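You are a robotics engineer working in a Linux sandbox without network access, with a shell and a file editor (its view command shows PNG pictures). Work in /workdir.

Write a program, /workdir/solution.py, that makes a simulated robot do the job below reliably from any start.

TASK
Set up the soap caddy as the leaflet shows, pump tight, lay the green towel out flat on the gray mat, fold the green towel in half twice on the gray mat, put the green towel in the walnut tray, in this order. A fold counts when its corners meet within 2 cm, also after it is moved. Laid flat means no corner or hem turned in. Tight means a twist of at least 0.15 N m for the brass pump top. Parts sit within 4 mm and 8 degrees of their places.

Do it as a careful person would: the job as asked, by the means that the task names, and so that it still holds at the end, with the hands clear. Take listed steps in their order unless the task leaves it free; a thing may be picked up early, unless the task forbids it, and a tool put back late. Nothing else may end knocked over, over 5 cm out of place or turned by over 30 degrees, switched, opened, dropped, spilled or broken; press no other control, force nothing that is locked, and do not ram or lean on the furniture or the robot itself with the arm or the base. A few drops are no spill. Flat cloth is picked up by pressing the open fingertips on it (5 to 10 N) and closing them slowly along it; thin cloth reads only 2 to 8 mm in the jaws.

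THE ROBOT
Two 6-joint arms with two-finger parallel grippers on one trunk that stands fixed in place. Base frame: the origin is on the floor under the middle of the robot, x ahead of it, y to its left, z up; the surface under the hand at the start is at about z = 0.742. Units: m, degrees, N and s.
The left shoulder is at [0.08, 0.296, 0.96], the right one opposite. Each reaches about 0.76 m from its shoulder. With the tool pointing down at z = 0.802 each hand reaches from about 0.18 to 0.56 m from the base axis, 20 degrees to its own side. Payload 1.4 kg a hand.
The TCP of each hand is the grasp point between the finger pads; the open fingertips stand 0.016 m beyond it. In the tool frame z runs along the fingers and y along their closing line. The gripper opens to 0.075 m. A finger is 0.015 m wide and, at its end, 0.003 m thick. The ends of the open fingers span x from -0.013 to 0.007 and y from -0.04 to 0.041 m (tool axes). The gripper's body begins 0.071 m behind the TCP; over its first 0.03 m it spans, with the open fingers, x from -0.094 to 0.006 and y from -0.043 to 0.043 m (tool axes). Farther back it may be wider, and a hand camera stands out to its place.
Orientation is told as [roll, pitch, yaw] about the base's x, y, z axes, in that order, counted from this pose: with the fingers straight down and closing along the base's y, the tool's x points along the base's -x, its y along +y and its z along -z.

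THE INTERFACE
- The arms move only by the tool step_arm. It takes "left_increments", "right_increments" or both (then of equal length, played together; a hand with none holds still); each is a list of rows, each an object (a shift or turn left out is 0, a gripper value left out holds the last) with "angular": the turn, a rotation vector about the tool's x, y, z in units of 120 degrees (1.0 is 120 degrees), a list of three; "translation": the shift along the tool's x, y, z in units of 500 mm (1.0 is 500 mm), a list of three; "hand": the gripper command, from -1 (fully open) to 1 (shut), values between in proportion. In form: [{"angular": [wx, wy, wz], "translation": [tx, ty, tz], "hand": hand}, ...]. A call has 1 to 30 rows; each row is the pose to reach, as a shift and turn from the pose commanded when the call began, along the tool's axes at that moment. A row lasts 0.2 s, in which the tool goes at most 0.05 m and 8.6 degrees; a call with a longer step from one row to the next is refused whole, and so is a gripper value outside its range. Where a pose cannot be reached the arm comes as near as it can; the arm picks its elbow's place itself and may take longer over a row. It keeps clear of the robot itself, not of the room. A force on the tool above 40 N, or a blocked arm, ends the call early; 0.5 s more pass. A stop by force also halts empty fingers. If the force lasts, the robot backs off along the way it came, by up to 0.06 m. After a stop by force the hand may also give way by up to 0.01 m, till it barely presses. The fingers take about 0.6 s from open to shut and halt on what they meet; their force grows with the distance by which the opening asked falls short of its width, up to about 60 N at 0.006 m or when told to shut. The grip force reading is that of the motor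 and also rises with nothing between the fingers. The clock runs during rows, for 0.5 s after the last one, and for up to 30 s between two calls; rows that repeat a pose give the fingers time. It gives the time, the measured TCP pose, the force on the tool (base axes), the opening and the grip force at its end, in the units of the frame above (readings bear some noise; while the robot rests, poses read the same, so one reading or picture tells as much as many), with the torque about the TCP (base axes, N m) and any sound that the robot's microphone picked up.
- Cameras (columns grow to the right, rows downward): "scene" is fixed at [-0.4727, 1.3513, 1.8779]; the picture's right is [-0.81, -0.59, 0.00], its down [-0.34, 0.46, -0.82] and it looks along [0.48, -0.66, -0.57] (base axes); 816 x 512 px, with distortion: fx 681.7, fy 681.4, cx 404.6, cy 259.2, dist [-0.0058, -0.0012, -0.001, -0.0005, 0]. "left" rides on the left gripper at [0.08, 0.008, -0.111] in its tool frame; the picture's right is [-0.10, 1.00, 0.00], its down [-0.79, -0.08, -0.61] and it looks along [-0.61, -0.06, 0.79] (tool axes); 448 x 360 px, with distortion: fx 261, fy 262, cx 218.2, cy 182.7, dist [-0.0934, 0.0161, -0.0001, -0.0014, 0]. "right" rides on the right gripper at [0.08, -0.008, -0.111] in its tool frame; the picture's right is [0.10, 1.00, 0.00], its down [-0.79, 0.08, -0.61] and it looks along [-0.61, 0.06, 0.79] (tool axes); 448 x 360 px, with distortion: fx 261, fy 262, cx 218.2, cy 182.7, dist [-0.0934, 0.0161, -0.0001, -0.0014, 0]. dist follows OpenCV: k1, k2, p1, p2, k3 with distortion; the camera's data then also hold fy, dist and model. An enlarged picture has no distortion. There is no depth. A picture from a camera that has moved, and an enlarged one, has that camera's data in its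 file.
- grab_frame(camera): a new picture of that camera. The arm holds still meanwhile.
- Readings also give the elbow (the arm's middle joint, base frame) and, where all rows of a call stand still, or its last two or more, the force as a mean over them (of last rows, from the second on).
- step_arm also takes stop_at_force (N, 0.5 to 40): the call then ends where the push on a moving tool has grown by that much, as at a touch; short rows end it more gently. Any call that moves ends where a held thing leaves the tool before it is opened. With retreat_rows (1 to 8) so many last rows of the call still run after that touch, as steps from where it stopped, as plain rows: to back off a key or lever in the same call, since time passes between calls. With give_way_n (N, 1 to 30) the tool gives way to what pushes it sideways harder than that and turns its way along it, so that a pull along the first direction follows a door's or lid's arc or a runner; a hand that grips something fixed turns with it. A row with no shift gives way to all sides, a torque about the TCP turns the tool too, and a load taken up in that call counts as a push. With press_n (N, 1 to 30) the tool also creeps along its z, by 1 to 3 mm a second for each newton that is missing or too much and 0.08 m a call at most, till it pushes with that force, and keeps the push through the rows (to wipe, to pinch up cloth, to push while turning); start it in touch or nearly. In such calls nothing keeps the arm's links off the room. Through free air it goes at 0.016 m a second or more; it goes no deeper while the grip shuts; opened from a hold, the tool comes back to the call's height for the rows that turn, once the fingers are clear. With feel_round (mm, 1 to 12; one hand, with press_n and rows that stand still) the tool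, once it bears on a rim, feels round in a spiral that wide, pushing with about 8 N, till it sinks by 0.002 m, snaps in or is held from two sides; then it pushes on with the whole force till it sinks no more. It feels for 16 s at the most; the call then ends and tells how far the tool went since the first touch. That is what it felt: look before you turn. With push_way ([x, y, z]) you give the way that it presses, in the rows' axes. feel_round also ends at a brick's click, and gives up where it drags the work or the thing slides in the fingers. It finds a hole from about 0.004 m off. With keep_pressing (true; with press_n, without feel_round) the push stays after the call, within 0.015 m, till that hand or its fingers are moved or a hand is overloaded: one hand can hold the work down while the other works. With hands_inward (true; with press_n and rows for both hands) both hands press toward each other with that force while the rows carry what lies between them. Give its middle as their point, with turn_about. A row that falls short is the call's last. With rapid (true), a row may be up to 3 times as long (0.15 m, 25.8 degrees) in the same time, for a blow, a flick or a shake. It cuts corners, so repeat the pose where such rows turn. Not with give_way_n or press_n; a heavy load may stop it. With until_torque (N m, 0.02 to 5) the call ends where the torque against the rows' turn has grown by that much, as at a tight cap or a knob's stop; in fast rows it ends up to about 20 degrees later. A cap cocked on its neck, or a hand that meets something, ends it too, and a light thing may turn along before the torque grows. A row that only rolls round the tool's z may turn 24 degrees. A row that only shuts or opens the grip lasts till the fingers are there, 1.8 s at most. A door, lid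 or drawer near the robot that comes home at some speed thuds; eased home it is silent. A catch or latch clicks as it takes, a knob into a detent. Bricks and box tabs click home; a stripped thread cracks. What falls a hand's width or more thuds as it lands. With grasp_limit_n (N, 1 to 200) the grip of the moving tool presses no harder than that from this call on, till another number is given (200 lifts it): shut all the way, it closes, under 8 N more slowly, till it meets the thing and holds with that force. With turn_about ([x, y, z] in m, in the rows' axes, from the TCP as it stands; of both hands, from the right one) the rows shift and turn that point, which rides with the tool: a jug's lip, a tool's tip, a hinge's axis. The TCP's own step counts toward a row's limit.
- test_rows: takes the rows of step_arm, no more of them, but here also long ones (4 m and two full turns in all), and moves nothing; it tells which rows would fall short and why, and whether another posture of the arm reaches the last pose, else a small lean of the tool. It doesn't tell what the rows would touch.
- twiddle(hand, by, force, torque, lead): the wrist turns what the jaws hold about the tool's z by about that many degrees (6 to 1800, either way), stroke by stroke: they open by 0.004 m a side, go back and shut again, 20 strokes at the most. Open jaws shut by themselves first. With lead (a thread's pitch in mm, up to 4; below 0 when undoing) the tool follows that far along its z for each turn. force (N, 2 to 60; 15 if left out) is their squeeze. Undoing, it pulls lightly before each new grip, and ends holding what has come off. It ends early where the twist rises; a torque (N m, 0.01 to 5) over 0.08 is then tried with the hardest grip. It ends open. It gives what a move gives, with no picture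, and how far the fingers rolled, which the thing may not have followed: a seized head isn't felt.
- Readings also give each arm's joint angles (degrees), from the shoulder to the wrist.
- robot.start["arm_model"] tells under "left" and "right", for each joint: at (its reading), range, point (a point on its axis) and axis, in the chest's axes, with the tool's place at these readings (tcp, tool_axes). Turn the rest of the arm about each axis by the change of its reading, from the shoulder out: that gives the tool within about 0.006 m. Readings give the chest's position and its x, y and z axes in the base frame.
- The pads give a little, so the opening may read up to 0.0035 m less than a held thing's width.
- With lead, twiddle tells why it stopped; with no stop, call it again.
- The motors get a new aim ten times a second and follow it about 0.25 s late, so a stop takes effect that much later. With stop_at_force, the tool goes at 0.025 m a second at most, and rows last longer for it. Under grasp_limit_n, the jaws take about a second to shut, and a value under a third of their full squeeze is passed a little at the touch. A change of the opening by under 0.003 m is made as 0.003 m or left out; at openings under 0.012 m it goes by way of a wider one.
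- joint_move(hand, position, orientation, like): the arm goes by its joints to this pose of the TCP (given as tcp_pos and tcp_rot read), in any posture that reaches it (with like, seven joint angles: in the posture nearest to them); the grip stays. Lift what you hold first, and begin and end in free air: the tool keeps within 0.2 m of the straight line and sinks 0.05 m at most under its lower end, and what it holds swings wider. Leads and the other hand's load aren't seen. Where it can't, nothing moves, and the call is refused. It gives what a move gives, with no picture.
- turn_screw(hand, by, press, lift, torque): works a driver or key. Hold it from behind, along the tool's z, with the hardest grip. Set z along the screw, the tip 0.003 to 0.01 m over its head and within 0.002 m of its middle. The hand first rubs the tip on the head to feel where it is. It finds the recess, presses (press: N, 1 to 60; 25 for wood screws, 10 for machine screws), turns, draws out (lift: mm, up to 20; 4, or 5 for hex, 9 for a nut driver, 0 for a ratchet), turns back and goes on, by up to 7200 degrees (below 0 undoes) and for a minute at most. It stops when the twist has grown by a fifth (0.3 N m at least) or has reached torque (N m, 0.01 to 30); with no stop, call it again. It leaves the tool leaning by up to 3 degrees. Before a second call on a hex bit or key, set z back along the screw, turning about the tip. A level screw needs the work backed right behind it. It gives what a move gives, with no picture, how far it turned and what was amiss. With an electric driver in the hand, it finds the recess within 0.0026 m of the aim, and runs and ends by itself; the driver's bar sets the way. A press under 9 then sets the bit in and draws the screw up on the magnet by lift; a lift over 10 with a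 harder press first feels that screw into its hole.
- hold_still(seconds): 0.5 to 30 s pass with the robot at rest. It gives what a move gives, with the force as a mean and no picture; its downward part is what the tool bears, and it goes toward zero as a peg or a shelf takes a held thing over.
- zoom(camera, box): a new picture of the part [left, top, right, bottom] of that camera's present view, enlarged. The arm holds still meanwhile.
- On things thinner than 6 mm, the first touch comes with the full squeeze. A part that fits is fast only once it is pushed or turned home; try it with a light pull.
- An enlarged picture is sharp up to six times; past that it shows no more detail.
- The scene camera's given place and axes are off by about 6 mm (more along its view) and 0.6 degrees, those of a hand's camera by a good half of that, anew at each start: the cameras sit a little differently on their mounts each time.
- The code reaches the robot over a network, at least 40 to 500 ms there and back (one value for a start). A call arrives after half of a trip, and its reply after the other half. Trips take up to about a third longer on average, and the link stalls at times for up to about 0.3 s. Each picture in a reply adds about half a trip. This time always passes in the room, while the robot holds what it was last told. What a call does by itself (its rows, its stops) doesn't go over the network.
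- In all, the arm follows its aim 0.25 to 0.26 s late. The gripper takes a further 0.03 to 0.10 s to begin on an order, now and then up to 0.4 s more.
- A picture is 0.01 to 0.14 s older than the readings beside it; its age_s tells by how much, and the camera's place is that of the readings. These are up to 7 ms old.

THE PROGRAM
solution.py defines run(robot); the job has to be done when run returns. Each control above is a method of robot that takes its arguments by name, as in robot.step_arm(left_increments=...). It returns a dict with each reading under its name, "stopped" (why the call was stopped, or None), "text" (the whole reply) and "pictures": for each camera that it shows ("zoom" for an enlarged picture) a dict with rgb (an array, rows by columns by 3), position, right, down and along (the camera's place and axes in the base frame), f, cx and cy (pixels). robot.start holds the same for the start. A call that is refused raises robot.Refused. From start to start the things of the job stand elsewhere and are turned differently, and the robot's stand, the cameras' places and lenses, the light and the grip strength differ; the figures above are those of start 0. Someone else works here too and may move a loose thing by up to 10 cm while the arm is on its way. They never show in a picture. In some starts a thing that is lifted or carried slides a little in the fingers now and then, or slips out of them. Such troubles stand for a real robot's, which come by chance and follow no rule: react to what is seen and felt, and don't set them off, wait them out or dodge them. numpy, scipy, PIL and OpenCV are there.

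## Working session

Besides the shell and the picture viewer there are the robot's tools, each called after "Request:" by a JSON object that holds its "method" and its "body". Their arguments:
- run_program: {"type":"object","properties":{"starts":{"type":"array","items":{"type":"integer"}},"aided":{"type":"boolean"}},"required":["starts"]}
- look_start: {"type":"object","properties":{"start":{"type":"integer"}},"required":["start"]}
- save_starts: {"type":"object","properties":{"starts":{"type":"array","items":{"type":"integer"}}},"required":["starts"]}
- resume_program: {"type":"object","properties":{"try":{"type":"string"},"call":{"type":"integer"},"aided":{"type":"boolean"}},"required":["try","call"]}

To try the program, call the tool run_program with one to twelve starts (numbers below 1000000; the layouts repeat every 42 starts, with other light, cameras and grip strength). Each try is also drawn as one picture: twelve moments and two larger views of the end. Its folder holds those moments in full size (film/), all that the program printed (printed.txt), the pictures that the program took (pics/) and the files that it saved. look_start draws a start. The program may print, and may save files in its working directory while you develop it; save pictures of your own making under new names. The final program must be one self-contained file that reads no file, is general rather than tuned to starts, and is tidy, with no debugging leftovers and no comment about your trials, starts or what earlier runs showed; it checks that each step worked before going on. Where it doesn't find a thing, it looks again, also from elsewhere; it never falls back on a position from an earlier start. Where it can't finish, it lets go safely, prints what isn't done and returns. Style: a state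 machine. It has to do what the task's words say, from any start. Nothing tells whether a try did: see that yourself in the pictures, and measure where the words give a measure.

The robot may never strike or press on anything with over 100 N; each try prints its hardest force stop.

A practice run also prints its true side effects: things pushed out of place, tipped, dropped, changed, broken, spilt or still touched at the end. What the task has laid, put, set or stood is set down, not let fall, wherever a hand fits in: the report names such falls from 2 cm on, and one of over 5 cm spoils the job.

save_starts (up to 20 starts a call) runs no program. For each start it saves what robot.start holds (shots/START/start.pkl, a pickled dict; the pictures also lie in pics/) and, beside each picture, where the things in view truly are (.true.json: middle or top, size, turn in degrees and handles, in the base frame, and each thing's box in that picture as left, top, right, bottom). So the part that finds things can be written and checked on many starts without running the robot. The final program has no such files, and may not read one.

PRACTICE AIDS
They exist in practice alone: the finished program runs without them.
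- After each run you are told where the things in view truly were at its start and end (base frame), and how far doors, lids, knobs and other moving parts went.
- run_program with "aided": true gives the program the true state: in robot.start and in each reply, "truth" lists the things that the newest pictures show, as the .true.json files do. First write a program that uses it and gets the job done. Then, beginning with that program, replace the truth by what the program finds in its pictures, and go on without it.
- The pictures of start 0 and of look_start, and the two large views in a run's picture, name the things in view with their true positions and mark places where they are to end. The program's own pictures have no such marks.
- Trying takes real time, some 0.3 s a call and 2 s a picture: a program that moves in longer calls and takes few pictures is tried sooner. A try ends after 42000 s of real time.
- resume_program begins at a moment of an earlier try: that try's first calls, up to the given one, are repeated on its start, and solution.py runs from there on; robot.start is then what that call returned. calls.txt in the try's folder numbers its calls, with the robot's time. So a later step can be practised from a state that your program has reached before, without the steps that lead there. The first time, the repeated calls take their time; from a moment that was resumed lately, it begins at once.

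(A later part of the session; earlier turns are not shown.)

```bash
cd /workdir/dev; cat src/70_cloth.py src/10_geometry.py
```

```text
# ---------------------------------------------------------------- seeing and holding cloth

TOWEL_SIZES = np.array([(0.355, 0.255), (0.355, 0.128), (0.18, 0.13)])
NEAT = ((0.958, 0.015, 40), (0.95, 0.012, 40), (0.88, 0.012, 130))
TIP = np.array([0.0, 0.0, FINGERTIP])
AHEAD, LEFT = np.eye(3)[:2]
EMPTY = 0.0008
HOVER = 0.06


def on_mat(place, height=0.0):
    return np.append(place[:2], MAT_TOP + height)


def fingertips(arm):
    return apply(arm.pose(), TIP)


def corner_pinch(corner, yaw=None):
    """The spot, yaws and opening for a pinch at a corner; unless a yaw is given, the jaws close across it."""
    tip, inward = corner
    return on_mat(tip + 0.018 * inward), bearing(inward) + np.array([0, np.pi]) if yaw is None else [yaw], 0.05


class Patch:
    """The towel as these views show it from above: its outline, and where that runs out of sight.

    The smallest rectangle around it has its length along a direction that points to the left.
    """
    CELL = 0.002

    def __init__(self, views, around, solids, layers=1, reach=0.4):
        self.views, self.solids = views, solids
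        green, hidden = True, False
        for height in (0.002 * layers, 0.005 * layers):
            self.chart = Chart(around[:2] - reach, around[:2] + reach, MAT_TOP + height, self.CELL)
            total, count = self.chart.votes(views, GREEN, solids)
            green, hidden = green & (total > 0.5 * count), hidden | (count == 0)
        green = cv2.morphologyEx(cv2.morphologyEx(np.uint8(green), cv2.MORPH_OPEN, disc(1)), cv2.MORPH_CLOSE, disc(3))
        rings = cv2.findContours(green, cv2.RETR_EXTERNAL, cv2.CHAIN_APPROX_NONE)[0]
        ring = max(rings, key=cv2.contourArea, default=np.zeros((3, 1, 2), np.int32))
        self.area = cv2.contourArea(ring) * self.CELL ** 2
        self.outline = self.chart.place(ring[:, 0])
        self.mask = cv2.drawContours(np.zeros_like(green), [ring], 0, 1, -1)
        self.inside = self.chart.points[self.mask > 0]
        self.middle = self.inside.mean(0)
        self.unsure = self.outline[cv2.dilate(np.uint8(hidden), disc(3))[ring[:, 0, 1], ring[:, 0, 0]] > 0]
        box = self.chart.place(cv2.boxPoints(cv2.minAreaRect(ring)))
        sides = sorted(np.diff(box[:3], axis=0), key=norm, reverse=True)
        self.size = norm(np.array(sides))
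        self.along = heading(bearing(sides[0]) % np.pi)
        self.across = np.cross(self.along, UP)

    def corner(self, way, near=None, within=0.04):
        """The outline's farthest point that way (near a place, if given), and the direction from it into the cloth."""
        reach = self.outline @ unit(way)
        if near is not None:
            reach -= 10 * np.maximum(norm((self.outline - near)[:, :2]) - within, 0)
        tip = self.outline[reach > reach.max() - 0.0015]
        tip = tip[norm(tip - self.outline[reach.argmax()]) < 0.015].mean(0)
        inside = self.inside - tip
        return tip, unit(inside[norm(inside) < 0.04].sum(0))

    def sharp_corners(self):
        before, after = (unit(np.roll(self.outline, k, 0) - self.outline) for k in (14, -14))
        sharpness = norm(before + after) * np.sign(np.cross(before, after)[:, 2])
        found = []
        while sharpness.max() > 1:
            best = sharpness.argmax()
            found.append(self.corner(-before[best] - after[best], self.outline[best], 0.01))
            sharpness[norm(self.outline - self.outline[best]) < 0.035] = 0
        return found

    def square_corner(self, end, side):
        """Where a rectangular towel has its corner: at the left or right end (1, -1), far or near (1, -1)."""
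        return self.corner(end * self.along + side * self.across)[0]

    def end(self, end):
        """The middle of a rectangular towel's left or right end."""
        return (self.square_corner(end, 1) + self.square_corner(end, -1)) / 2

    def misfit(self, folds):
        """How far the outline and its corners are off the rectangle of a towel with so many folds."""
        half, axes = TOWEL_SIZES[folds] / 2, np.array([self.along, self.across])
        signs = np.array(list(itertools.product((-1, 1), repeat=2)))
        corners = np.array([self.square_corner(*sign) for sign in signs])
        short = (half - (corners - self.middle) @ axes.T * signs).sum(-1) / np.sqrt(2)
        beyond = (np.abs((self.outline - self.middle) @ axes.T) - half).max(-1)
        return max(short.max(), np.abs(beyond).max())

    def share(self, folds=0):
        """Its area as a share of that of a towel with so many folds."""
        return self.area / TOWEL_SIZES[folds].prod()

    def creases(self, folds):
        """How many cells well within the outline show an edge or a ridge of cloth."""
        counts = []
        for view in self.views:
            light = blur(np.log(sample(view.rgb[..., 1], view.project(self.chart.points)) + 4), 1.0)
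            within = cv2.erode(self.mask * view.shows(self.chart.points, self.solids), disc(8 + 2 * folds)) > 0
            counts.append((np.hypot(*np.gradient(light))[within] > 0.045).sum())
        return max(counts)

    def is_neat(self, folds):
        """Whether it is a towel that lies flat or evenly folded, with no corner or hem turned in."""
        share, misfit, creases = NEAT[folds]
        return self.share(folds) > share and self.misfit(folds) < misfit and self.creases(folds) < creases

    def overhang(self, pose, size):
        """How far the outline passes beyond a rectangle."""
        return (np.abs(apply(inverse(pose), self.outline)[:, :2]) - np.array(size[:2]) / 2).max()

    def hem(self, start, end):
        """From 0 to 1: how plainly an edge of cloth runs all the way from one place to another."""
        across = np.cross(UP, unit(end - start)) * np.linspace(-0.008, 0.008, 17)[:, None]
        strip = np.linspace(start, end, 100)[:, None] + across
        total, count = np.zeros((2, len(strip)))
        for view in self.views:
            light = np.log(sample(view.rgb, view.project(strip)) + 4)
            contrast = norm(np.diff(cv2.GaussianBlur(light, (0, 0), 0.7, sigmaY=3), axis=1)).max(1) / 0.025
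            contrast += np.ptp(sample(view.likeness(GREEN), view.project(strip)), axis=1) > 0.8
            seen = view.shows(strip, self.solids).all(1)
            total, count = total + seen * np.minimum(contrast, 1), count + seen
        return (total / np.maximum(count, 1)).sum() / max((count > 0).sum(), 1)

    def edge(self, side):
        """The left and right corners on the far (1) or near (-1) side of a towel that lies about flat."""
        return [self.corner(end * LEFT + side * AHEAD) for end in (1, -1)]

    def upper_edge(self):
        """The left and right corners of the upper flap's long edge, for a towel folded along its diagonal."""
        edges = []
        for end in (1, -1):
            wedge, inward = self.corner(end * LEFT), -end * LEFT
            starts = [wedge[0] + 0.06 * inward + rise * AHEAD for rise in np.arange(0.025, 0.066, 0.01)]
            ends = [wedge[0] + 0.18 * inward + rise * AHEAD for rise in np.arange(0.09, 0.151, 0.01)]
            plain = max(self.hem(*pair) for pair in itertools.product(starts, ends))
            edges.append(([wedge, self.corner(AHEAD + 0.7 * inward)][::end], plain))
        print(' flaps', [round(e[1], 2) for e in edges])  # DEV
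        return ranked(edges)[0][0]


class Hands:
    """Pinches cloth, and leads it along paths of the fingertips with one hand or both.

    The steadier they are, the less the hands tilt or swerve to ease their reach.
    """

    def __init__(self, body, steadiness=1):
        self.body, self.steadiness = body, steadiness

    def patch(self, views, around, layers=1, reach=0.4):
        tray = self.body.things['tray']
        return Patch(views, around, self.body.solids(tray) + ROBOT_BODY, layers, reach)

    def strain(self, arm, poses, opening, shun_other=True):
        """The cost of each of these hand poses in reach and room."""
        joints = arm.solve(poses)
        cost = shortfall(np.minimum(leeway(joints), joints[..., 2] - 43 * DEG), -DEG, 12 * DEG)
        obstacles = self.body.obstacles(arm)[:None if shun_other else -1]
        some = np.isfinite(cost)
        room = arm.room(joints[some], obstacles, finger_points(opening)[::2] - [0, 0, 0.012])
        cost[some] += shortfall(room, 0.0, 0.012)
        return cost

    def go_to_best(self, arm, poses, costs):
        if not np.isfinite(costs.min()):
            raise Setback(f'the {arm.side} hand lacks the reach or the room')
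        self.body.travel(arm, poses[costs.argmin()])

    def approaches(self, arm, spot, yaws, opening, lean=0.0):
        """Hand poses for a pinch at a spot, turned about to one of the yaws, and their costs."""
        yaw, swerve, tilt = grid(yaws, np.arange(-60, 61, 5) * DEG, np.arange(-30, 51, 5) * DEG)
        poses = hand_pose(spot + opening / 2 * abs(np.sin(lean)) * UP, yaw + swerve, tilt, lean) @ shift(-TIP)
        costs = self.strain(arm, poses, opening) + self.strain(arm, raised(poses, HOVER), opening)
        costs += self.steadiness * (3 * tilt ** 2 + 6 * swerve ** 2)
        return poses, costs + 0.3 * wrap(yaw - arm.outward(spot)) ** 2

    def poise(self, arm, spot, yaws, opening, lean=0.0):
        """Brings the open hand over a spot; gives the pose to pinch in."""
        poses, costs = self.approaches(arm, spot, yaws, opening, lean)
        p = poses[costs.argmin()]; print('poise', arm.side, spot * 1e3, round(costs.min(), 1), np.array([wrap(bearing(p[:3, 1]) - np.pi / 2 - yaws[0], np.pi), np.arcsin(p[2, 0])]) / DEG)  # DEV
        arm.opening = opening
        self.go_to_best(arm, raised(poses, HOVER), costs)
        return poses[costs.argmin()]

    def drift(self, arm, mark, outward, layers=1):
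        """How far a mark on the outline lies from where it was taken to be, as the poised hand's camera shows it."""
        patch = self.patch([self.body.picture(arm)], mark, layers, 0.05)
        offset = on_mat(patch.corner(outward, mark, 0.015)[0]) - on_mat(mark)
        print(' drift', arm.side, offset * 1e3)  # DEV
        if norm(offset) > 0.025:
            raise Setback('the towel has moved')
        return offset

    def poise_at_corner(self, arm, corner, yaw=None):
        pose = self.poise(arm, *corner_pinch(corner, yaw))
        return shift(self.drift(arm, corner[0], -corner[1])) @ pose

    def pinch(self, poses):
        """Comes down to these poses (by arm), presses the fingertips on the cloth and closes them along it."""
        body = self.body
        for height in (0.015, 0.0):
            body.follow({arm: [raised(pose, height)] for arm, pose in poses.items()}, pace=0.01)
        rows = {f'{arm.side}_increments': [as_row(np.eye(4), arm.opening * min(1, k / 8)) for k in range(11, -2, -1)]
                for arm in poses}
        if not body.send(**rows, press_n=5, grasp_limit_n=FULL_SQUEEZE):
            body.set_jaws(poses, 0.0, wait=3)
        for arm in poses:
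            arm.opening = 0.0
            print(' pinched', arm.side, arm.width, between(poses[arm], arm.pose())[0] * 1e3)  # DEV
        if min(arm.width for arm in poses) < EMPTY:
            raise Setback('the jaws missed the towel')

    def course(self, arm, points, yaws, partner):
        """Hand poses along a path of the fingertips: steady, upright and near the yaws, as reach and room allow.

        Where the other hand has a path too, each arm keeps to its side of the middle between the two.
        """
        swerve, tilt = grid(np.arange(-60, 61, 15) * DEG, np.arange(-30, 81, 10) * DEG)
        poses = hand_pose(points[:, None], yaws[:, None] + swerve, tilt) @ shift(-TIP)
        costs = self.strain(arm, poses, 0.005, partner is None) + self.steadiness * (tilt ** 2 + swerve ** 2)
        if partner is not None:
            centres, radii = arm.balls(arm.solve(poses))
            room = arm.way * (centres - (points + partner)[:, None, None] / 2)[..., 1] - radii
            costs += np.clip(1 - room.min(-1) / 0.015, 0, 4) ** 2
        before, total, trail = arm.pose()[None], np.zeros(1), []
        for row, cost in zip(poses, costs):
            steps = total + 8 * cdist(row[:, :3, :3].reshape(-1, 9), before[:, :3, :3].reshape(-1, 9)) ** 2
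            before, total = row, steps.min(1) + cost
            trail.append(steps.argmin(1))
        if not np.isfinite(total.min()):
            raise Setback(f'the {arm.side} hand cannot lead the towel there')
        chosen = [total.argmin()]
        for previous in trail[:0:-1]:
            chosen.append(previous[chosen[-1]])
        print(' course', arm.side, np.array([swerve[chosen[0]], tilt[chosen[0]]]) / DEG, end='')  # DEV
        return poses[np.arange(len(points)), chosen[::-1]]

    def lead(self, ways, yaws=None, pace=0.025):
        """Moves the fingertips through points (equally many, by arm), the hands turning toward the yaws."""
        corners = {arm: np.vstack([fingertips(arm), way]) for arm, way in ways.items()}
        lengths = np.max([norm(np.diff(points, axis=0)) for points in corners.values()], 0)
        moments = np.hstack([np.linspace(k, k + 1, int(length / 0.03) + 2)[1:] for k, length in enumerate(lengths)])
        paths, courses = {arm: resample(points, range(len(points)), moments) for arm, points in corners.items()}, {}
        for arm, path in paths.items():
            turns = hand_yaw(arm) + np.linspace(0, wrap(yaws[arm] - hand_yaw(arm)) if yaws else 0, len(moments))
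            courses[arm] = self.course(arm, path, turns, paths.get(self.body.other(arm)))
        for poses in zip(*courses.values()) if len(ways) == 2 else ():
            one, other = (arm.obstacle(arm.solve(pose)) for arm, pose in zip(courses, poses))
            if gap(one.centres, one.radii, [other]) < 0.005:
                raise Setback('the hands would meet')
        self.carry(courses, pace)
        for arm in ways if len(ways) == 2 else ():
            self.note_pull(arm, courses[arm][-1])

    def carry(self, courses, pace):
        if not self.body.follow(courses, pace=pace) or min(arm.width for arm in courses) < EMPTY:
            raise Setback('the towel slipped or caught on something')

    def note_pull(self, arm, goal):
        """Taut cloth holds a hand back from its goal; the next move must not add that to the command again."""
        away = unit(fingertips(arm) - fingertips(self.body.other(arm)))
        behind = max(between(arm.pose(), goal)[0] @ away, 0.0)
        arm.wind = arm.wind + arm.solve(shift(behind * away) @ arm.pose()) - arm.solve(arm.pose())

    def let_go(self, arms, opening=0.045):
        self.body.set_jaws(arms, opening, wait=3)
        for arm in arms:
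            self.body.rise(arm)

    def stand_by(self, arm):
        """Swings the arm out of the other's way, as far as there is room."""
        swings = np.arange(-10, 26, 5)
        poses = np.array([self.body.posture(arm, swing, 0.26, 0.99, 10) for swing in swings])
        self.go_to_best(arm, poses, self.strain(arm, poses, OPEN) - 0.01 * swings)

    def lookout(self, arm, upward=0.0):
        """A view of the mat from high over the hand's half of it."""
        mat = self.body.things['mat'].pose[:3, 3]
        height, tilt = grid(np.arange(0.28, 0.43, 0.01), np.arange(0, 31, 5) * DEG)
        eyes = mat + np.stack([-0.16 - height * np.tan(tilt + 3 * DEG), 0.15 * arm.way + 0 * tilt, height], -1)
        poses = hand_pose(eyes, 0, tilt + upward) @ shift(-arm.rig.mount()[:3, 3])
        arm.opening = 0.015
        self.go_to_best(arm, poses, self.strain(arm, poses, 0.02) + tilt - 8 * height)
        return self.body.picture(arm)


"""Sets up the soap caddy, then spreads the towel, folds it twice and lays it in the tray.

The job is a state machine (class Job, at the end). Above it stand its means: the arms'
kinematics, models of the things, edge fitting in the hand cameras' pictures (which also
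calibrates the arms), motion with collision checks, and the handling of parts and of cloth.
Lengths are in m, angles in radians; poses are 4 x 4 matrices in the base frame.
"""
import copy
import itertools
from collections import Counter
from types import SimpleNamespace

import cv2
import numpy as np
from scipy.sparse.csgraph import dijkstra
from scipy.spatial.distance import cdist
from scipy.spatial.transform import Rotation

DEG = np.pi / 180
TABLE = 0.740
MAT_TOP = 0.742
OPEN = 0.075
FINGERTIP = 0.016
UP = np.array([0.0, 0.0, 1.0])


class Setback(Exception):
    """A step did not work out and may be tried again."""


# ---------------------------------------------------------------- poses

def turn(axis, angle):
    """Turn about the x, y or z axis; an array of angles gives an array of poses."""
    i, j = {'x': (1, 2), 'y': (2, 0), 'z': (0, 1)}[axis]
    out = np.zeros(np.shape(angle) + (4, 4)) + np.eye(4)
    out[..., i, i] = out[..., j, j] = np.cos(angle)
    out[..., j, i] = np.sin(angle)
    out[..., i, j] = -np.sin(angle)
    return out


def shift(offset):
    out = np.zeros(np.shape(offset)[:-1] + (4, 4)) + np.eye(4)
    out[..., :3, 3] = offset
    return out


def spin(vector):
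    out = np.eye(4)
    out[:3, :3] = Rotation.from_rotvec(vector).as_matrix()
    return out


def raised(pose, height):
    return shift(np.multiply.outer(height, UP)) @ pose


def inverse(pose):
    return np.linalg.inv(pose)


def apply(pose, points):
    """Points (n x 3) carried by one pose or by each of an array of poses."""
    points = np.asarray(points, float)
    if points.ndim == 1:
        return pose[..., :3, :3] @ points + pose[..., :3, 3]
    return points @ np.swapaxes(pose[..., :3, :3], -1, -2) + pose[..., None, :3, 3]


def norm(vectors):
    return np.linalg.norm(vectors, axis=-1)


def unit(vectors):
    return vectors / np.maximum(norm(vectors), 1e-12)[..., None]


def bearing(vector):
    return np.arctan2(vector[..., 1], vector[..., 0])


def heading(angle):
    return np.stack([np.cos(angle), np.sin(angle), np.zeros(np.shape(angle))], -1)


def wrap(angle, period=2 * np.pi):
    return (angle + period / 2) % period - period / 2


def between(first, second):
    """Shift and rotation vector, in base axes, from one pose to another."""
    return second[:3, 3] - first[:3, 3], Rotation.from_matrix(second[:3, :3] @ first[:3, :3].T).as_rotvec()


def nudged(pose, offset, vector):
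    """The pose shifted, and turned about its own origin, in base axes."""
    return shift(pose[:3, 3] + offset) @ spin(vector) @ shift(-pose[:3, 3]) @ pose


def line(first, second, step=0.015, twist=6 * DEG):
    """Evenly spaced poses after the first one up to the second."""
    offset, vector = between(first, second)
    count = max(1, int(np.ceil(max(norm(offset) / step, norm(vector) / twist))))
    return np.array([nudged(first, offset * k / count, vector * k / count) for k in range(1, count + 1)])


def hand_pose(position, yaw=0.0, tilt=0.0, lean=0.0):
    """Fingers down, camera facing yaw; tilt swings the fingers that way, lean swings them sideways."""
    return shift(position) @ turn('z', yaw) @ turn('y', np.pi - np.asarray(tilt)) @ turn('x', lean)


def grid(*axes):
    """All combinations of the given values, as one flat array for each axis."""
    return [axis.ravel() for axis in np.meshgrid(*axes, indexing='ij')]


# ---------------------------------------------------------------- kinematics

ARM_BASE = {'left': np.array([0.06, 0.3, 0.96]), 'right': np.array([0.06, -0.3, 0.96])}
LINKS = [('z', (0, 0, 0)), ('y', (0.02, 0, 0)), ('y', (0, 0, 0.264)), ('y', (-0.06, 0, 0.245)),
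         ('x', (0, 0, 0.074)), ('z', (0, 0, 0))]
WRIST_TO_TCP = np.array([0.044, 0.0, 0.1663])
JOINT_LOW = np.array([-140, -60, 32, -87, -87, -117]) * DEG
JOINT_HIGH = np.array([140, 115, 150, 87, 87, 117]) * DEG
JOINT_RESERVE = np.array([5, 2, 9, 1.5, 1.5, 1.5]) * DEG
LINK_MASSES = [(1, 1.4, (0, 0, 0.13)), (2, 1.0, (-0.03, 0, 0.12)), (3, 0.5, (0, 0, 0.04)),
               (4, 0.4, (0, 0, 0)), (5, 0.7, (0.005, 0, 0.07))]


def link_frames(side, joints):
    frame, frames = shift(ARM_BASE[side]), []
    for k, (axis, offset) in enumerate(LINKS):
        frame = frame @ shift(offset) @ turn(axis, joints[..., k])
        frames.append(frame)
    return frames


def tool_pose(frames):
    return frames[-1] @ shift(WRIST_TO_TCP)


def forward(side, joints):
    return tool_pose(link_frames(side, joints))


def joint_axes(frames):
    """A point on each joint's axis, and its direction."""
    points = np.stack([frame[..., :3, 3] for frame in frames], -2)
    axes = np.stack([frame[..., :3, 'xyz'.index(link[0])] for frame, link in zip(frames, LINKS)], -2)
    return points, axes


def backward(side, pose):
    """Joint angles for a pose or an array of poses; out of reach, the elbow is past its limit."""
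    wrist = apply(pose, -WRIST_TO_TCP) - ARM_BASE[side]
    swing = bearing(wrist)
    rest = turn('z', -swing) @ pose
    pitch = np.arctan2(rest[..., 0, 2], rest[..., 2, 2]) % (2 * np.pi)
    out = norm(wrist[..., :2]) - 0.02 - 0.074 * np.sin(pitch)
    high = wrist[..., 2] - 0.074 * np.cos(pitch)
    upper, lower = 0.264, np.hypot(0.06, 0.245)
    bend = np.arccos(np.clip((out ** 2 + high ** 2 - upper ** 2 - lower ** 2) / (2 * upper * lower), -1, 1))
    shoulder = np.arctan2(out, high) - np.arctan2(lower * np.sin(bend), upper + lower * np.cos(bend))
    elbow = bend + np.arctan2(0.06, 0.245)
    return np.stack([swing, shoulder, elbow, pitch - shoulder - elbow,
                     -np.arcsin(np.clip(rest[..., 1, 2], -1, 1)),
                     np.arctan2(rest[..., 1, 0], rest[..., 1, 1])], -1)


def leeway(joints, reserve=0.0):
    """How far the joints are from their nearest limit."""
    return (np.minimum(joints - JOINT_LOW, JOINT_HIGH - joints) + reserve).min(-1)


def jacobian(frames):
    """How the tool shifts and turns with each joint."""
    points, axes = joint_axes(frames)
    levers = apply(frames[-1], WRIST_TO_TCP)[..., None, :] - points
    return np.swapaxes(np.concatenate([np.cross(axes, levers), axes], -1), -1, -2)


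def gravity_load(frames):
    """Torque of the arm's own weight on joints 2 to 5, in units of its usual size."""
    points, axes = joint_axes(frames)
    torque, sinking = np.zeros(points.shape[:-1]), 9.81 * np.cross(axes, UP)
    for link, mass, centre in LINK_MASSES:
        lever = apply(frames[link], centre)[..., None, :] - points
        torque[..., :link + 1] += mass * (lever * sinking).sum(-1)[..., :link + 1]
    return torque[..., 1:5] / [6, 3, 0.5, 0.3]


class Rig:
    """How an arm and its camera truly stand, as against the motors' readings.

    The arm's own values are 6 joint offsets, 4 sags under load, 3 backlashes, 6 errors in the pose of
    its base and 3 in the place of its tool. They are followed by 6 errors of the camera's mount.
    """
    SPREAD = np.repeat([0.01, 0.05, 0.006, 0.002, 0.015, 0.012, 0.004, 0.003, 0.006], [3, 3, 4, 3, 3, 3, 3, 3, 3])
    OWN, MOST_TURN = 22, 0.15

    def __init__(self, side, stated_mount):
        self.side = side
        self.stated_mount = stated_mount
        self.values = np.zeros(len(self.SPREAD))

    def basis(self, joints, play):
        """How each of the arm's own values shows in the joint angles."""
        frames = link_frames(self.side, joints)
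        out = np.zeros(np.shape(joints) + (self.OWN,))
        out[..., :6] = out[..., 13:19] = np.eye(6)
        out[..., range(1, 5), range(6, 10)] = gravity_load(frames)
        out[..., (0, 4, 5), range(10, 13)] = (play + 0 * joints)[..., (0, 4, 5)]
        lever = apply(frames[-1], WRIST_TO_TCP) - ARM_BASE[self.side]
        out[..., :3, 16:19], out[..., :3, 19:] = np.cross(lever[..., None, :], np.eye(3)), frames[-1][..., :3, :3]
        moves = jacobian(frames)
        back = np.swapaxes(moves, -1, -2)
        turns = np.linalg.inv(back @ moves + 1e-4 * np.eye(6)) @ back @ out[..., 13:]
        excess = np.abs(turns @ self.values[13:self.OWN]).max(-1) / self.MOST_TURN
        out[..., 13:] = turns / np.maximum(excess, 1)[..., None, None]
        return out

    def error(self, joints, play=0.0):
        """True joint angles less the read ones; play tells which way each joint last went."""
        return self.basis(joints, play) @ self.values[:self.OWN]

    def firmness(self):
        """Inverse covariance of the values: each is small, and so is their effect on the TCP's usual place."""
        joints = backward(self.side, hand_pose(ARM_BASE[self.side] + [0.33, 0, -0.12]))
        effect = np.pad(jacobian(link_frames(self.side, joints))[:3] @ self.basis(joints, 0), ((0, 0), (0, 6)))
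        return np.diag(self.SPREAD ** -2) + effect.T @ effect / 0.005 ** 2

    def mount(self):
        return self.stated_mount @ shift(self.values[-6:-3]) @ spin(self.values[-3:])
```

```bash
cd /workdir/dev; cat src/40_motion.py; cat x.py; cat t_job.py t_towel.py mk.sh
```

```text
# ---------------------------------------------------------------- moving

FRICTION = np.array([0.24, 0.6, 0.56, 0.28, 0.34, 0.27]) * DEG
JOINT_COST = np.array([1.3, 1.3, 1.1, 0.9, 0.9, 0.8])
TABLE_SLAB = Solid(shift([0.5, 0, TABLE - 0.5]), (2, 3, 1))
OVER_THE_TABLE = Solid(shift([0.7, 0, 0.345]), (1, 2, 1))
FULL_SQUEEZE = 200
LINE_OF_SIGHT = unit(np.array([0.0, -0.36, 1.0]))


class Arm:
    """One arm: its latest readings, what it holds, and its calibrated kinematics.

    Joint angles are in the motors' terms, poses are true ones. The wind is how far the command
    leads each joint to overcome its friction; the slack is what the last picture showed to be off.
    """

    def __init__(self, side, start):
        self.side, self.way = side, 1 if side == 'left' else -1
        self.play, self.wind, self.slack = np.zeros((3, 6))
        self.opening = OPEN
        self.held, self.grasp = None, None
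        self.note(start)
        self.rig = Rig(side, inverse(forward(side, self.joints)) @ stated_camera(start['pictures'][side]))

    def note(self, reply):
        roll, pitch, yaw = np.array(reply[f'{self.side}_tcp_rot']) * DEG
        pose = shift(reply[f'{self.side}_tcp_pos']) @ turn('z', yaw) @ turn('y', pitch) @ turn('x', roll)
        self.joints = backward(self.side, pose @ turn('y', np.pi))
        self.width = reply[f'{self.side}_grip_width']
        self.carry_along()

    def carry_along(self):
        if self.held:
            self.held.pose = self.pose() @ self.grasp

    def frames(self, joints):
        return link_frames(self.side, joints + self.rig.error(joints, self.play) + self.slack)

    def pose(self, joints=None):
        return tool_pose(self.frames(self.joints if joints is None else joints))

    def solve(self, poses):
        joints = true = backward(self.side, poses) - self.slack
        for _ in range(3):
            joints = true - self.rig.error(np.maximum(joints, JOINT_LOW - JOINT_RESERVE), self.play)
        return joints

    def outward(self, place):
        """The direction from the arm's base to a place."""
        return bearing(place - ARM_BASE[self.side])

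    def balls(self, joints):
        """The arm and the hand's body as balls: centres and radii. The camera is the last."""
        frames = self.frames(joints)
        sets = [(frames[link], np.array(balls)) for link, balls in ARM_BALLS.items()]
        sets.append((tool_pose(frames), HAND_BALLS))
        return (np.concatenate([apply(frame, balls[:, :3]) for frame, balls in sets], -2),
                np.concatenate([balls[:, 3] for _, balls in sets]))

    def obstacle(self, joints=None):
        joints = self.joints if joints is None else joints
        centres, radii = self.balls(joints)
        fingers = apply(self.pose(joints), finger_points(self.width)[::4])
        return Balls(np.vstack([centres, fingers]), np.concatenate([radii, np.full(len(fingers), 0.008)]))

    def room(self, joints, obstacles, points):
        """Clearance of the arm and of these points of the tool frame, for each set of joint angles."""
        centres, radii = self.balls(joints)
        links = len(radii) - len(HAND_BALLS)
        to_itself = (norm(centres[..., :links, :] - centres[..., -1:, :]) - radii[:links] - radii[-1]).min(-1)
        moving = len(ARM_BALLS[1])
        body = np.minimum(to_itself, gap(centres[..., moving:, :], radii[moving:], obstacles)) - 0.004
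        return np.minimum(body, gap(apply(self.pose(joints), points), 0.0, obstacles))

    def tool_points(self):
        """The fingers and what they hold, as points of the tool frame."""
        load = [solid.skin() for solid in self.held.solids(self.grasp)] if self.held else []
        return np.vstack([finger_points(self.width)] + load)

    def commands(self, path):
        """The joint angles to command along a path, from the present ones on, and the winds there."""
        path = np.vstack([self.joints, path])
        winds = [self.wind]
        for step in np.diff(path, axis=0):
            winds.append(np.clip(winds[-1] + 5 * step, -FRICTION, FRICTION))
        return path + winds, np.array(winds)


def hand_yaw(arm):
    return bearing(arm.pose()[:3, 1]) - np.pi / 2


def joint_line(first, second):
    count = int(np.abs(second - first).max() / (1.5 * DEG)) + 1
    return np.linspace(first, second, count + 1)[1:]


def resample(values, stations, wanted):
    return np.stack([np.interp(wanted, stations, column) for column in np.transpose(values)], -1)


def as_row(step, opening):
    return {'translation': (step[:3, 3] / 0.5).tolist(),
            'angular': (Rotation.from_matrix(step[:3, :3]).as_rotvec() / (120 * DEG)).tolist(),
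            'hand': float(np.clip(1 - 2 * opening / OPEN, -1, 1))}


class Body:
    """The robot with what it knows of the room: moves that keep clear of things, and pictures."""

    def __init__(self, robot):
        self.robot = robot
        self.left, self.right = Arm('left', robot.start), Arm('right', robot.start)
        self.things = make_things()
        self.unseen = {'table': OVER_THE_TABLE, 'ahead': Solid(shift([1.02, 0, 0.88]), (1, 2, 0.3)),
                       'right': Solid(shift([0.5, -0.93, 1]), (2, 1, 2))}
        self.random = np.random.default_rng(0)
        self.wood, self.reply = {}, robot.start

    def other(self, arm):
        return self.left if arm is self.right else self.right

    def solids(self, *but):
        return others(self.things.values(), *but)

    def furniture(self):
        return [TABLE_SLAB, *ROBOT_BODY, *self.unseen.values()]

    def obstacles(self, arm, *but):
        return self.furniture() + self.solids(arm.held, *but) + [self.other(arm).obstacle()]

    def send(self, **arguments):
        """Calls step_arm and takes in its readings; tells whether the rows ran to their end."""
        self.reply = self.robot.step_arm(**arguments)
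        self.left.note(self.reply)
        self.right.note(self.reply)
        if self.left.held and 'left the tool' in (self.reply['stopped'] or ''):
            self.lose(self.left)
        return not self.reply['stopped'] and 'out of reach' not in self.reply['text']

    def drive(self, paths, pace=0.04, twist=8 * DEG, wait=0, **options):
        """Plays paths of joint angles (equally long, by arm); tells whether they ran to their end."""
        plans = {arm: arm.commands(path) for arm, path in paths.items()}
        effort = 1e-6
        for arm, (commands, _) in plans.items():
            poses = forward(arm.side, commands)
            steps = inverse(poses[:-1]) @ poses[1:]
            effort = np.maximum(effort, np.maximum(norm(steps[:, :3, 3]) / pace,
                                                   Rotation.from_matrix(steps[:, :3, :3]).magnitude() / twist))
        stations = np.concatenate([[0], np.cumsum(effort)])
        moments = np.append(np.linspace(0, stations[-1], int(np.ceil(stations[-1])) + 1), [stations[-1]] * wait)
        for first in range(0, len(moments) - 1, 30):
            chunk, rows = moments[first:first + 31], {}
            for arm, (commands, winds) in plans.items():
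                poses = forward(arm.side, resample(commands, stations, chunk))
                rows[f'{arm.side}_increments'] = [as_row(step, arm.opening) for step in inverse(poses[0]) @ poses[1:]]
                arm.wind = resample(winds, stations, chunk[-1])
                for step in np.diff(resample(commands - winds, stations, chunk), axis=0):
                    arm.play = np.clip(arm.play + step / 0.003, -1, 1)
            if not self.send(**rows, **options):
                return False
        return True

    @staticmethod
    def lose(arm):
        thing, arm.held.pose, arm.held = arm.held, None, None
        raise Setback(f'the {thing.name} slipped out of the jaws')

    def follow(self, courses, **options):
        """Moves tools through poses (equally many, by arm)."""
        paths = {arm: arm.solve(np.array(poses)) for arm, poses in courses.items()}
        for arm, path in paths.items():
            if leeway(path, JOINT_RESERVE).min() < min(0, leeway(arm.joints, JOINT_RESERVE)):
                raise Setback(f"a move lies beyond the {arm.side} arm's reach")
        return self.drive(paths, **options)

    def glide(self, arm, *poses, **options):
        """Moves the tool in straight lines through the poses."""
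        corners = [arm.pose(), *poses]
        return self.follow({arm: np.vstack([line(a, b, 0.004, 2 * DEG) for a, b in zip(corners, poses)])}, **options)

    def rise(self, arm, height=0.055):
        """Lifts the tool straight up, as far of that height as it reaches."""
        path = arm.solve(raised(arm.pose(), np.arange(0.005, height + 0.001, 0.005)))
        reachable = np.append(leeway(path, JOINT_RESERVE) >= 0, False).argmin()
        if reachable:
            self.drive({arm: path[:reachable]}, pace=0.015)

    def settle(self, arm, pose, within=0.0006, tries=3):
        """Works off what the soft joints leave of the way to a pose in free air."""
        for _ in range(tries):
            offset, vector = between(arm.pose(), pose)
            if norm(offset * [1, 1, 0.6]) < within and norm(vector) < 15 * within:
                break
            self.glide(arm, pose)

    def set_jaws(self, arms, opening, force=FULL_SQUEEZE, wait=1, **options):
        for arm in arms:
            arm.opening = opening
        return self.drive({arm: [arm.joints] for arm in arms}, wait=wait, grasp_limit_n=force, **options)

    def waypoints(self, arm, ends):
        """Joint angles that a detour may pass: above the straight way, beside it, and anywhere near."""
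        first, last = arm.pose(ends)
        midway, normal = line(first, last, 0.08, 1.0), self.random.normal
        above = [raised(pose, np.array([0.025, 0.05, 0.09, 0.14, 0.18])) for pose in [first, *midway]]
        beside = shift(normal(size=(50, 3)) * [0.08, 0.08, 0.008]) @ self.random.choice(midway, 50)
        scattered = ends.mean(0) + normal(size=(120, 6)) * [0.4, 0.4, 0.4, 0.5, 0.3, 0.7]
        return np.vstack([arm.solve(np.vstack(above + [beside] * bool(arm.held))), scattered])

    def route(self, arm, goal, margin):
        """A clear path of joint angles to the goal, or None. What is held stays low, and upright if it is."""
        obstacles, points = self.obstacles(arm), arm.tool_points()
        ends = np.array([arm.joints, goal])
        end_poses, end_room = arm.pose(ends), arm.room(ends, obstacles, points)
        upright = arm.held and (end_poses @ arm.grasp)[:, 2, 2].min() > 0.95

        def allowed(joints):
            poses = arm.pose(joints)
            needed = (end_room + 0.2 * cdist(poses[:, :3, 3], end_poses[:, :3, 3])).min(-1) - 0.002
            good = arm.room(joints, obstacles, points) >= np.minimum(margin, needed)
            if arm.held:
                good &= poses[:, 2, 3] < end_poses[:, 2, 3].max() + 0.2
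            return good & ((poses @ arm.grasp)[:, 2, 2] > 0.92) if upright else good

        if end_room[1] < -0.005:
            return None
        if allowed(joint_line(*ends)).all():
            return joint_line(*ends)
        stops = self.waypoints(arm, ends)
        stops = np.vstack([ends, stops[(leeway(stops) > 3 * DEG) & allowed(stops)][:55]])
        costs = cdist(stops * JOINT_COST, stops * JOINT_COST) + 0.1
        if arm.held:
            costs += 12 * np.maximum(arm.pose(stops)[:, 2, 3] - end_poses[:, 2, 3].max(), 0)
        for share in (0.5, 0.25, 0.75):
            i, j = np.nonzero(np.triu(np.isfinite(costs), 1))
            barred = ~allowed(stops[i] + share * (stops[j] - stops[i]))
            costs[i[barred], j[barred]] = costs[j[barred], i[barred]] = np.inf
        for _ in range(250):
            distances, previous = dijkstra(costs, indices=1, return_predecessors=True)
            if not np.isfinite(distances[0]):
                break
            here, legs = 0, []
            while here != 1:
                legs.append(joint_line(stops[here], stops[previous[here]]))
                if not allowed(legs[-1]).all():
                    costs[here, previous[here]] = costs[previous[here], here] = np.inf
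                    break
                here = previous[here]
            else:
                return np.vstack(legs)
        return None

    def travel(self, arm, pose, margin=0.018, **options):
        """Takes the tool to a pose on a path that keeps clear of everything known."""
        arm.slack = np.zeros(6)
        goal = arm.solve(pose)
        routes = (self.route(arm, goal, share * margin) for share in (1, 0.7, 0.5) if leeway(goal, JOINT_RESERVE) > 0)
        path = next((route for route in routes if route is not None), None)
        if path is None:
            raise Setback(f'no clear way for the {arm.side} arm')
        if not self.drive({arm: path}, **options):
            raise Setback(f'the {arm.side} arm was stopped on its way')

    def posture(self, arm, swing, reach, height, tilt, twist=0):
        """A pose given about the arm's own base, in degrees; swing and twist count away from the other arm."""
        way = arm.way * DEG
        place = ARM_BASE[arm.side] * [1, 1, 0] + reach * heading(swing * way) + height * UP
        return hand_pose(place, (swing + twist) * way, tilt * DEG)

    def park(self, arm):
        self.travel(arm, self.posture(arm, -3, 0.26, 0.99, 10))

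    def picture(self, arm, target=None, width=None):
        """A view from the hand's camera: the whole one, or enlarged to that width around a target."""
        box = WHOLE_VIEW
        if target is not None:
            local = apply(inverse(arm.pose() @ arm.rig.mount()), target)
            size = np.array(WHOLE_VIEW[2:])
            half = size / 2 * np.clip(260 * width / norm(local) / size[1], 0.25, 1)
            middle = np.clip(size / 2 + 255 * local[:2] / local[2], half, size - half)
            box = np.concatenate([middle - half, middle + half]).round().astype(int).tolist()
        picture = self.robot.zoom(camera=arm.side, box=box)['pictures']['zoom']
        view = View(picture, arm, self.wood.get(arm.side))
        view.blank(self.other(arm).obstacle())
        self.wood[arm.side] = view.wood
        return view

    def aim(self, arm, target, distance, unlike=(), slant=0.0, subject=None):
        """Brings the camera to look at a target, from near the given slant and unlike the given views."""
        yaw, tilt, lean, span = grid(np.arange(-180, 180, 15) * DEG, np.arange(-35, 66, 10) * DEG,
                                     np.array([-20, 0, 20]) * DEG, distance * np.array([0.85, 1, 1.2, 1.5]))
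        cameras = hand_pose(np.zeros(3), yaw, tilt, lean) @ arm.rig.mount()
        rays = cameras[:, :3, :3] @ LINE_OF_SIGHT
        eyes = target - rays * span[:, None]
        poses = hand_pose(eyes - cameras[:, :3, 3], yaw, tilt, lean)
        joints = arm.solve(poses)
        cost = 0.4 * norm((joints - arm.joints) * JOINT_COST) + 2.5 * np.abs(np.log(span / distance))
        cost += 1.5 * (np.arccos(-rays[:, 2]) - slant) ** 2
        for view in unlike:
            cost += 2 * np.exp(-(norm(rays - unit(target - view.eye)) / 0.45) ** 2)
        order = np.argsort(cost)
        obstacles, points = self.obstacles(arm), arm.tool_points()[::3]
        screens = [solid for solid in self.solids(subject) + ROBOT_BODY if solid.distance(target) > 0.015]
        for batch in np.array_split(order[leeway(joints[order]) > 4 * DEG], 8):
            for k in batch[arm.room(joints[batch], obstacles, points) > 0.025]:
                if not any(solid.hides(eyes[k], target, 0.008) for solid in screens):
                    return self.travel(arm, poses[k])
        raise Setback(f'no place for the {arm.side} camera to look from')


def own(rec): return np.array(true_of(rec,'towel')['own_corners'])
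def tell(rec,tag=''):
    g=true_of(rec,'towel')
    if g: print('!!',rec.n,tag,str((own(rec)*1e3).astype(int).tolist()).replace(', ',','),g.get('lies_open'),g.get('top_z'))
def scene(rec,at,w=.5,tag=''):
    p=pickle.load(open('/workdir/shots/%d/start.pkl'%(int(os.getcwd().split('start')[-1])%42),'rb'))['pictures']['scene']
    l=apply(inverse(stated_camera(p)),np.array(at,float)); u=np.array([p['cx'],p['cy']])+p['f']*l[:2]/l[2]; h=p['f']*w/l[2]/2
    rec.zoom(camera='scene',box=[int(v) for v in (u[0]-1.24*h,u[1]-h,u[0]+1.24*h,u[1]+h)])
_pinit=Patch.__init__
def _logged_patch(s,views,*a,**k):
    _pinit(s,views,*a,**k)
    if not os.getcwd().startswith('/workdir/runs'): return
    W=[v.shows(s.chart.points)*1. for v in views]
    im=sum(sample(v.rgb,v.project(s.chart.points))*w[...,None] for v,w in zip(views,W))/np.maximum(sum(W),1)[...,None]
    im=np.clip(im[:,:,::-1]*1.3,0,255).astype(np.uint8).copy()
    for P,c in ((s.outline,(255,255,0)),(s.unsure,(0,0,255))):
        u=np.round(s.chart.cells(P)).astype(int)[::3]; im[u[:,1],u[:,0]]=c
    im=im.transpose(1,0,2)[::-1,::-1]; im=im[100:300,70:330].copy() if len(im)>300 else np.pad(cv2.resize(im,(200,200)),((0,0),(30,30),(0,0))); cv2.putText(im,str(views[-1].n),(2,12),0,.45,(0,255,255),1)
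    cv2.imwrite('patch_%04d.png'%views[-1].n,im)
Patch.__init__=_logged_patch
Job.TOWEL_TRIES=18
def note(s,tag,level=0):
    rec=s.body.robot; g=true_of(rec,'towel'); t=''
    if g:
        c=own(rec); t=str(((c-s.centre())*1e3).astype(int).tolist()).replace(' ','')+' %.2f'%g['lies_open']
        if tag.startswith('look f1'): t=str(((c[[0,1]]-c[[3,2]])*np.sign(c[0,2]-c[3,2])*1e3)[np.argsort(-c[:2,1]),:2].round().astype(int).tolist())
        if tag.startswith(('look f2','tray')):
            u=unit((c.mean(0)-g['centre'])*[1,1,0]); sg=np.sign(u[1]); u=heading(bearing(u)+sg*35*DEG); d=(c[np.argsort(c[:,2])]-c.mean(0))*1e3
            t='out %s far %s spread %.0f'%((d@u).round(),(d@np.cross(u,UP)*sg).round(),cdist(d[:,:2],d[:,:2]).max())
        if tag.startswith('look f0'): print(t); t='%.2f'%g['lies_open']
    print('!!' if level>1 else '--',rec.n,tag,t)
    if level==1: scene(rec,s.centre()+.08*UP,.5)

def peek(s,corner,onward,across):
    b=s.body; arm=b.other(s.folder()); target=on_mat(corner,.012)
    try:
        s.hands.stand_by(s.folder())
        for az,sl in ((45,55),(10,45),(45,15)):
            want=-(onward*np.cos(az*DEG)+across*np.sin(az*DEG))*np.sin(sl*DEG)-UP*np.cos(sl*DEG)
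            yaw,tilt,lean,u,v=grid(np.arange(-180,180,10)*DEG,np.arange(-35,66,10)*DEG,np.array([-20,0,20])*DEG,(-.4,0,.4),(-.4,-.15))
            cams=hand_pose(np.zeros(3),yaw,tilt,lean)@arm.rig.mount(); rays=np.einsum('nij,nj->ni',cams[:,:3,:3],unit(np.stack([u,v,1+0*u],-1)))
            poses=hand_pose(target-rays*.22-cams[:,:3,3],yaw,tilt,lean); c=30*norm(rays-want)**2; k=c<12; poses=poses[k]
            arm.opening=.015
            s.hands.go_to_best(arm,poses,c[k]+s.hands.strain(arm,poses,.02)+np.where(poses[:,2,3]<.8,np.inf,0))
            v=b.picture(arm,target,.09); r=unit(v.eye-target)
            note(s,'peek az %.0f sl %.0f'%(np.arctan2(r@across,r@onward)/DEG,np.arccos(r[2])/DEG))
            pickle.dump((v.n,v.camera,v.focal,v.middle,corner,onward,across,own(b.robot)),open('peek.pkl','ab'))
    except Setback as e: print('peek',e)
def main(rec):
    Job(rec).run()
def main(rec):
    j=Job(rec); j.scout.survey_left(); j.run('find the tray')
cd /workdir/dev; cat x.py $1 > /tmp/t.py; python build.py /tmp/t.py; python -m py_compile ../solution.py
```

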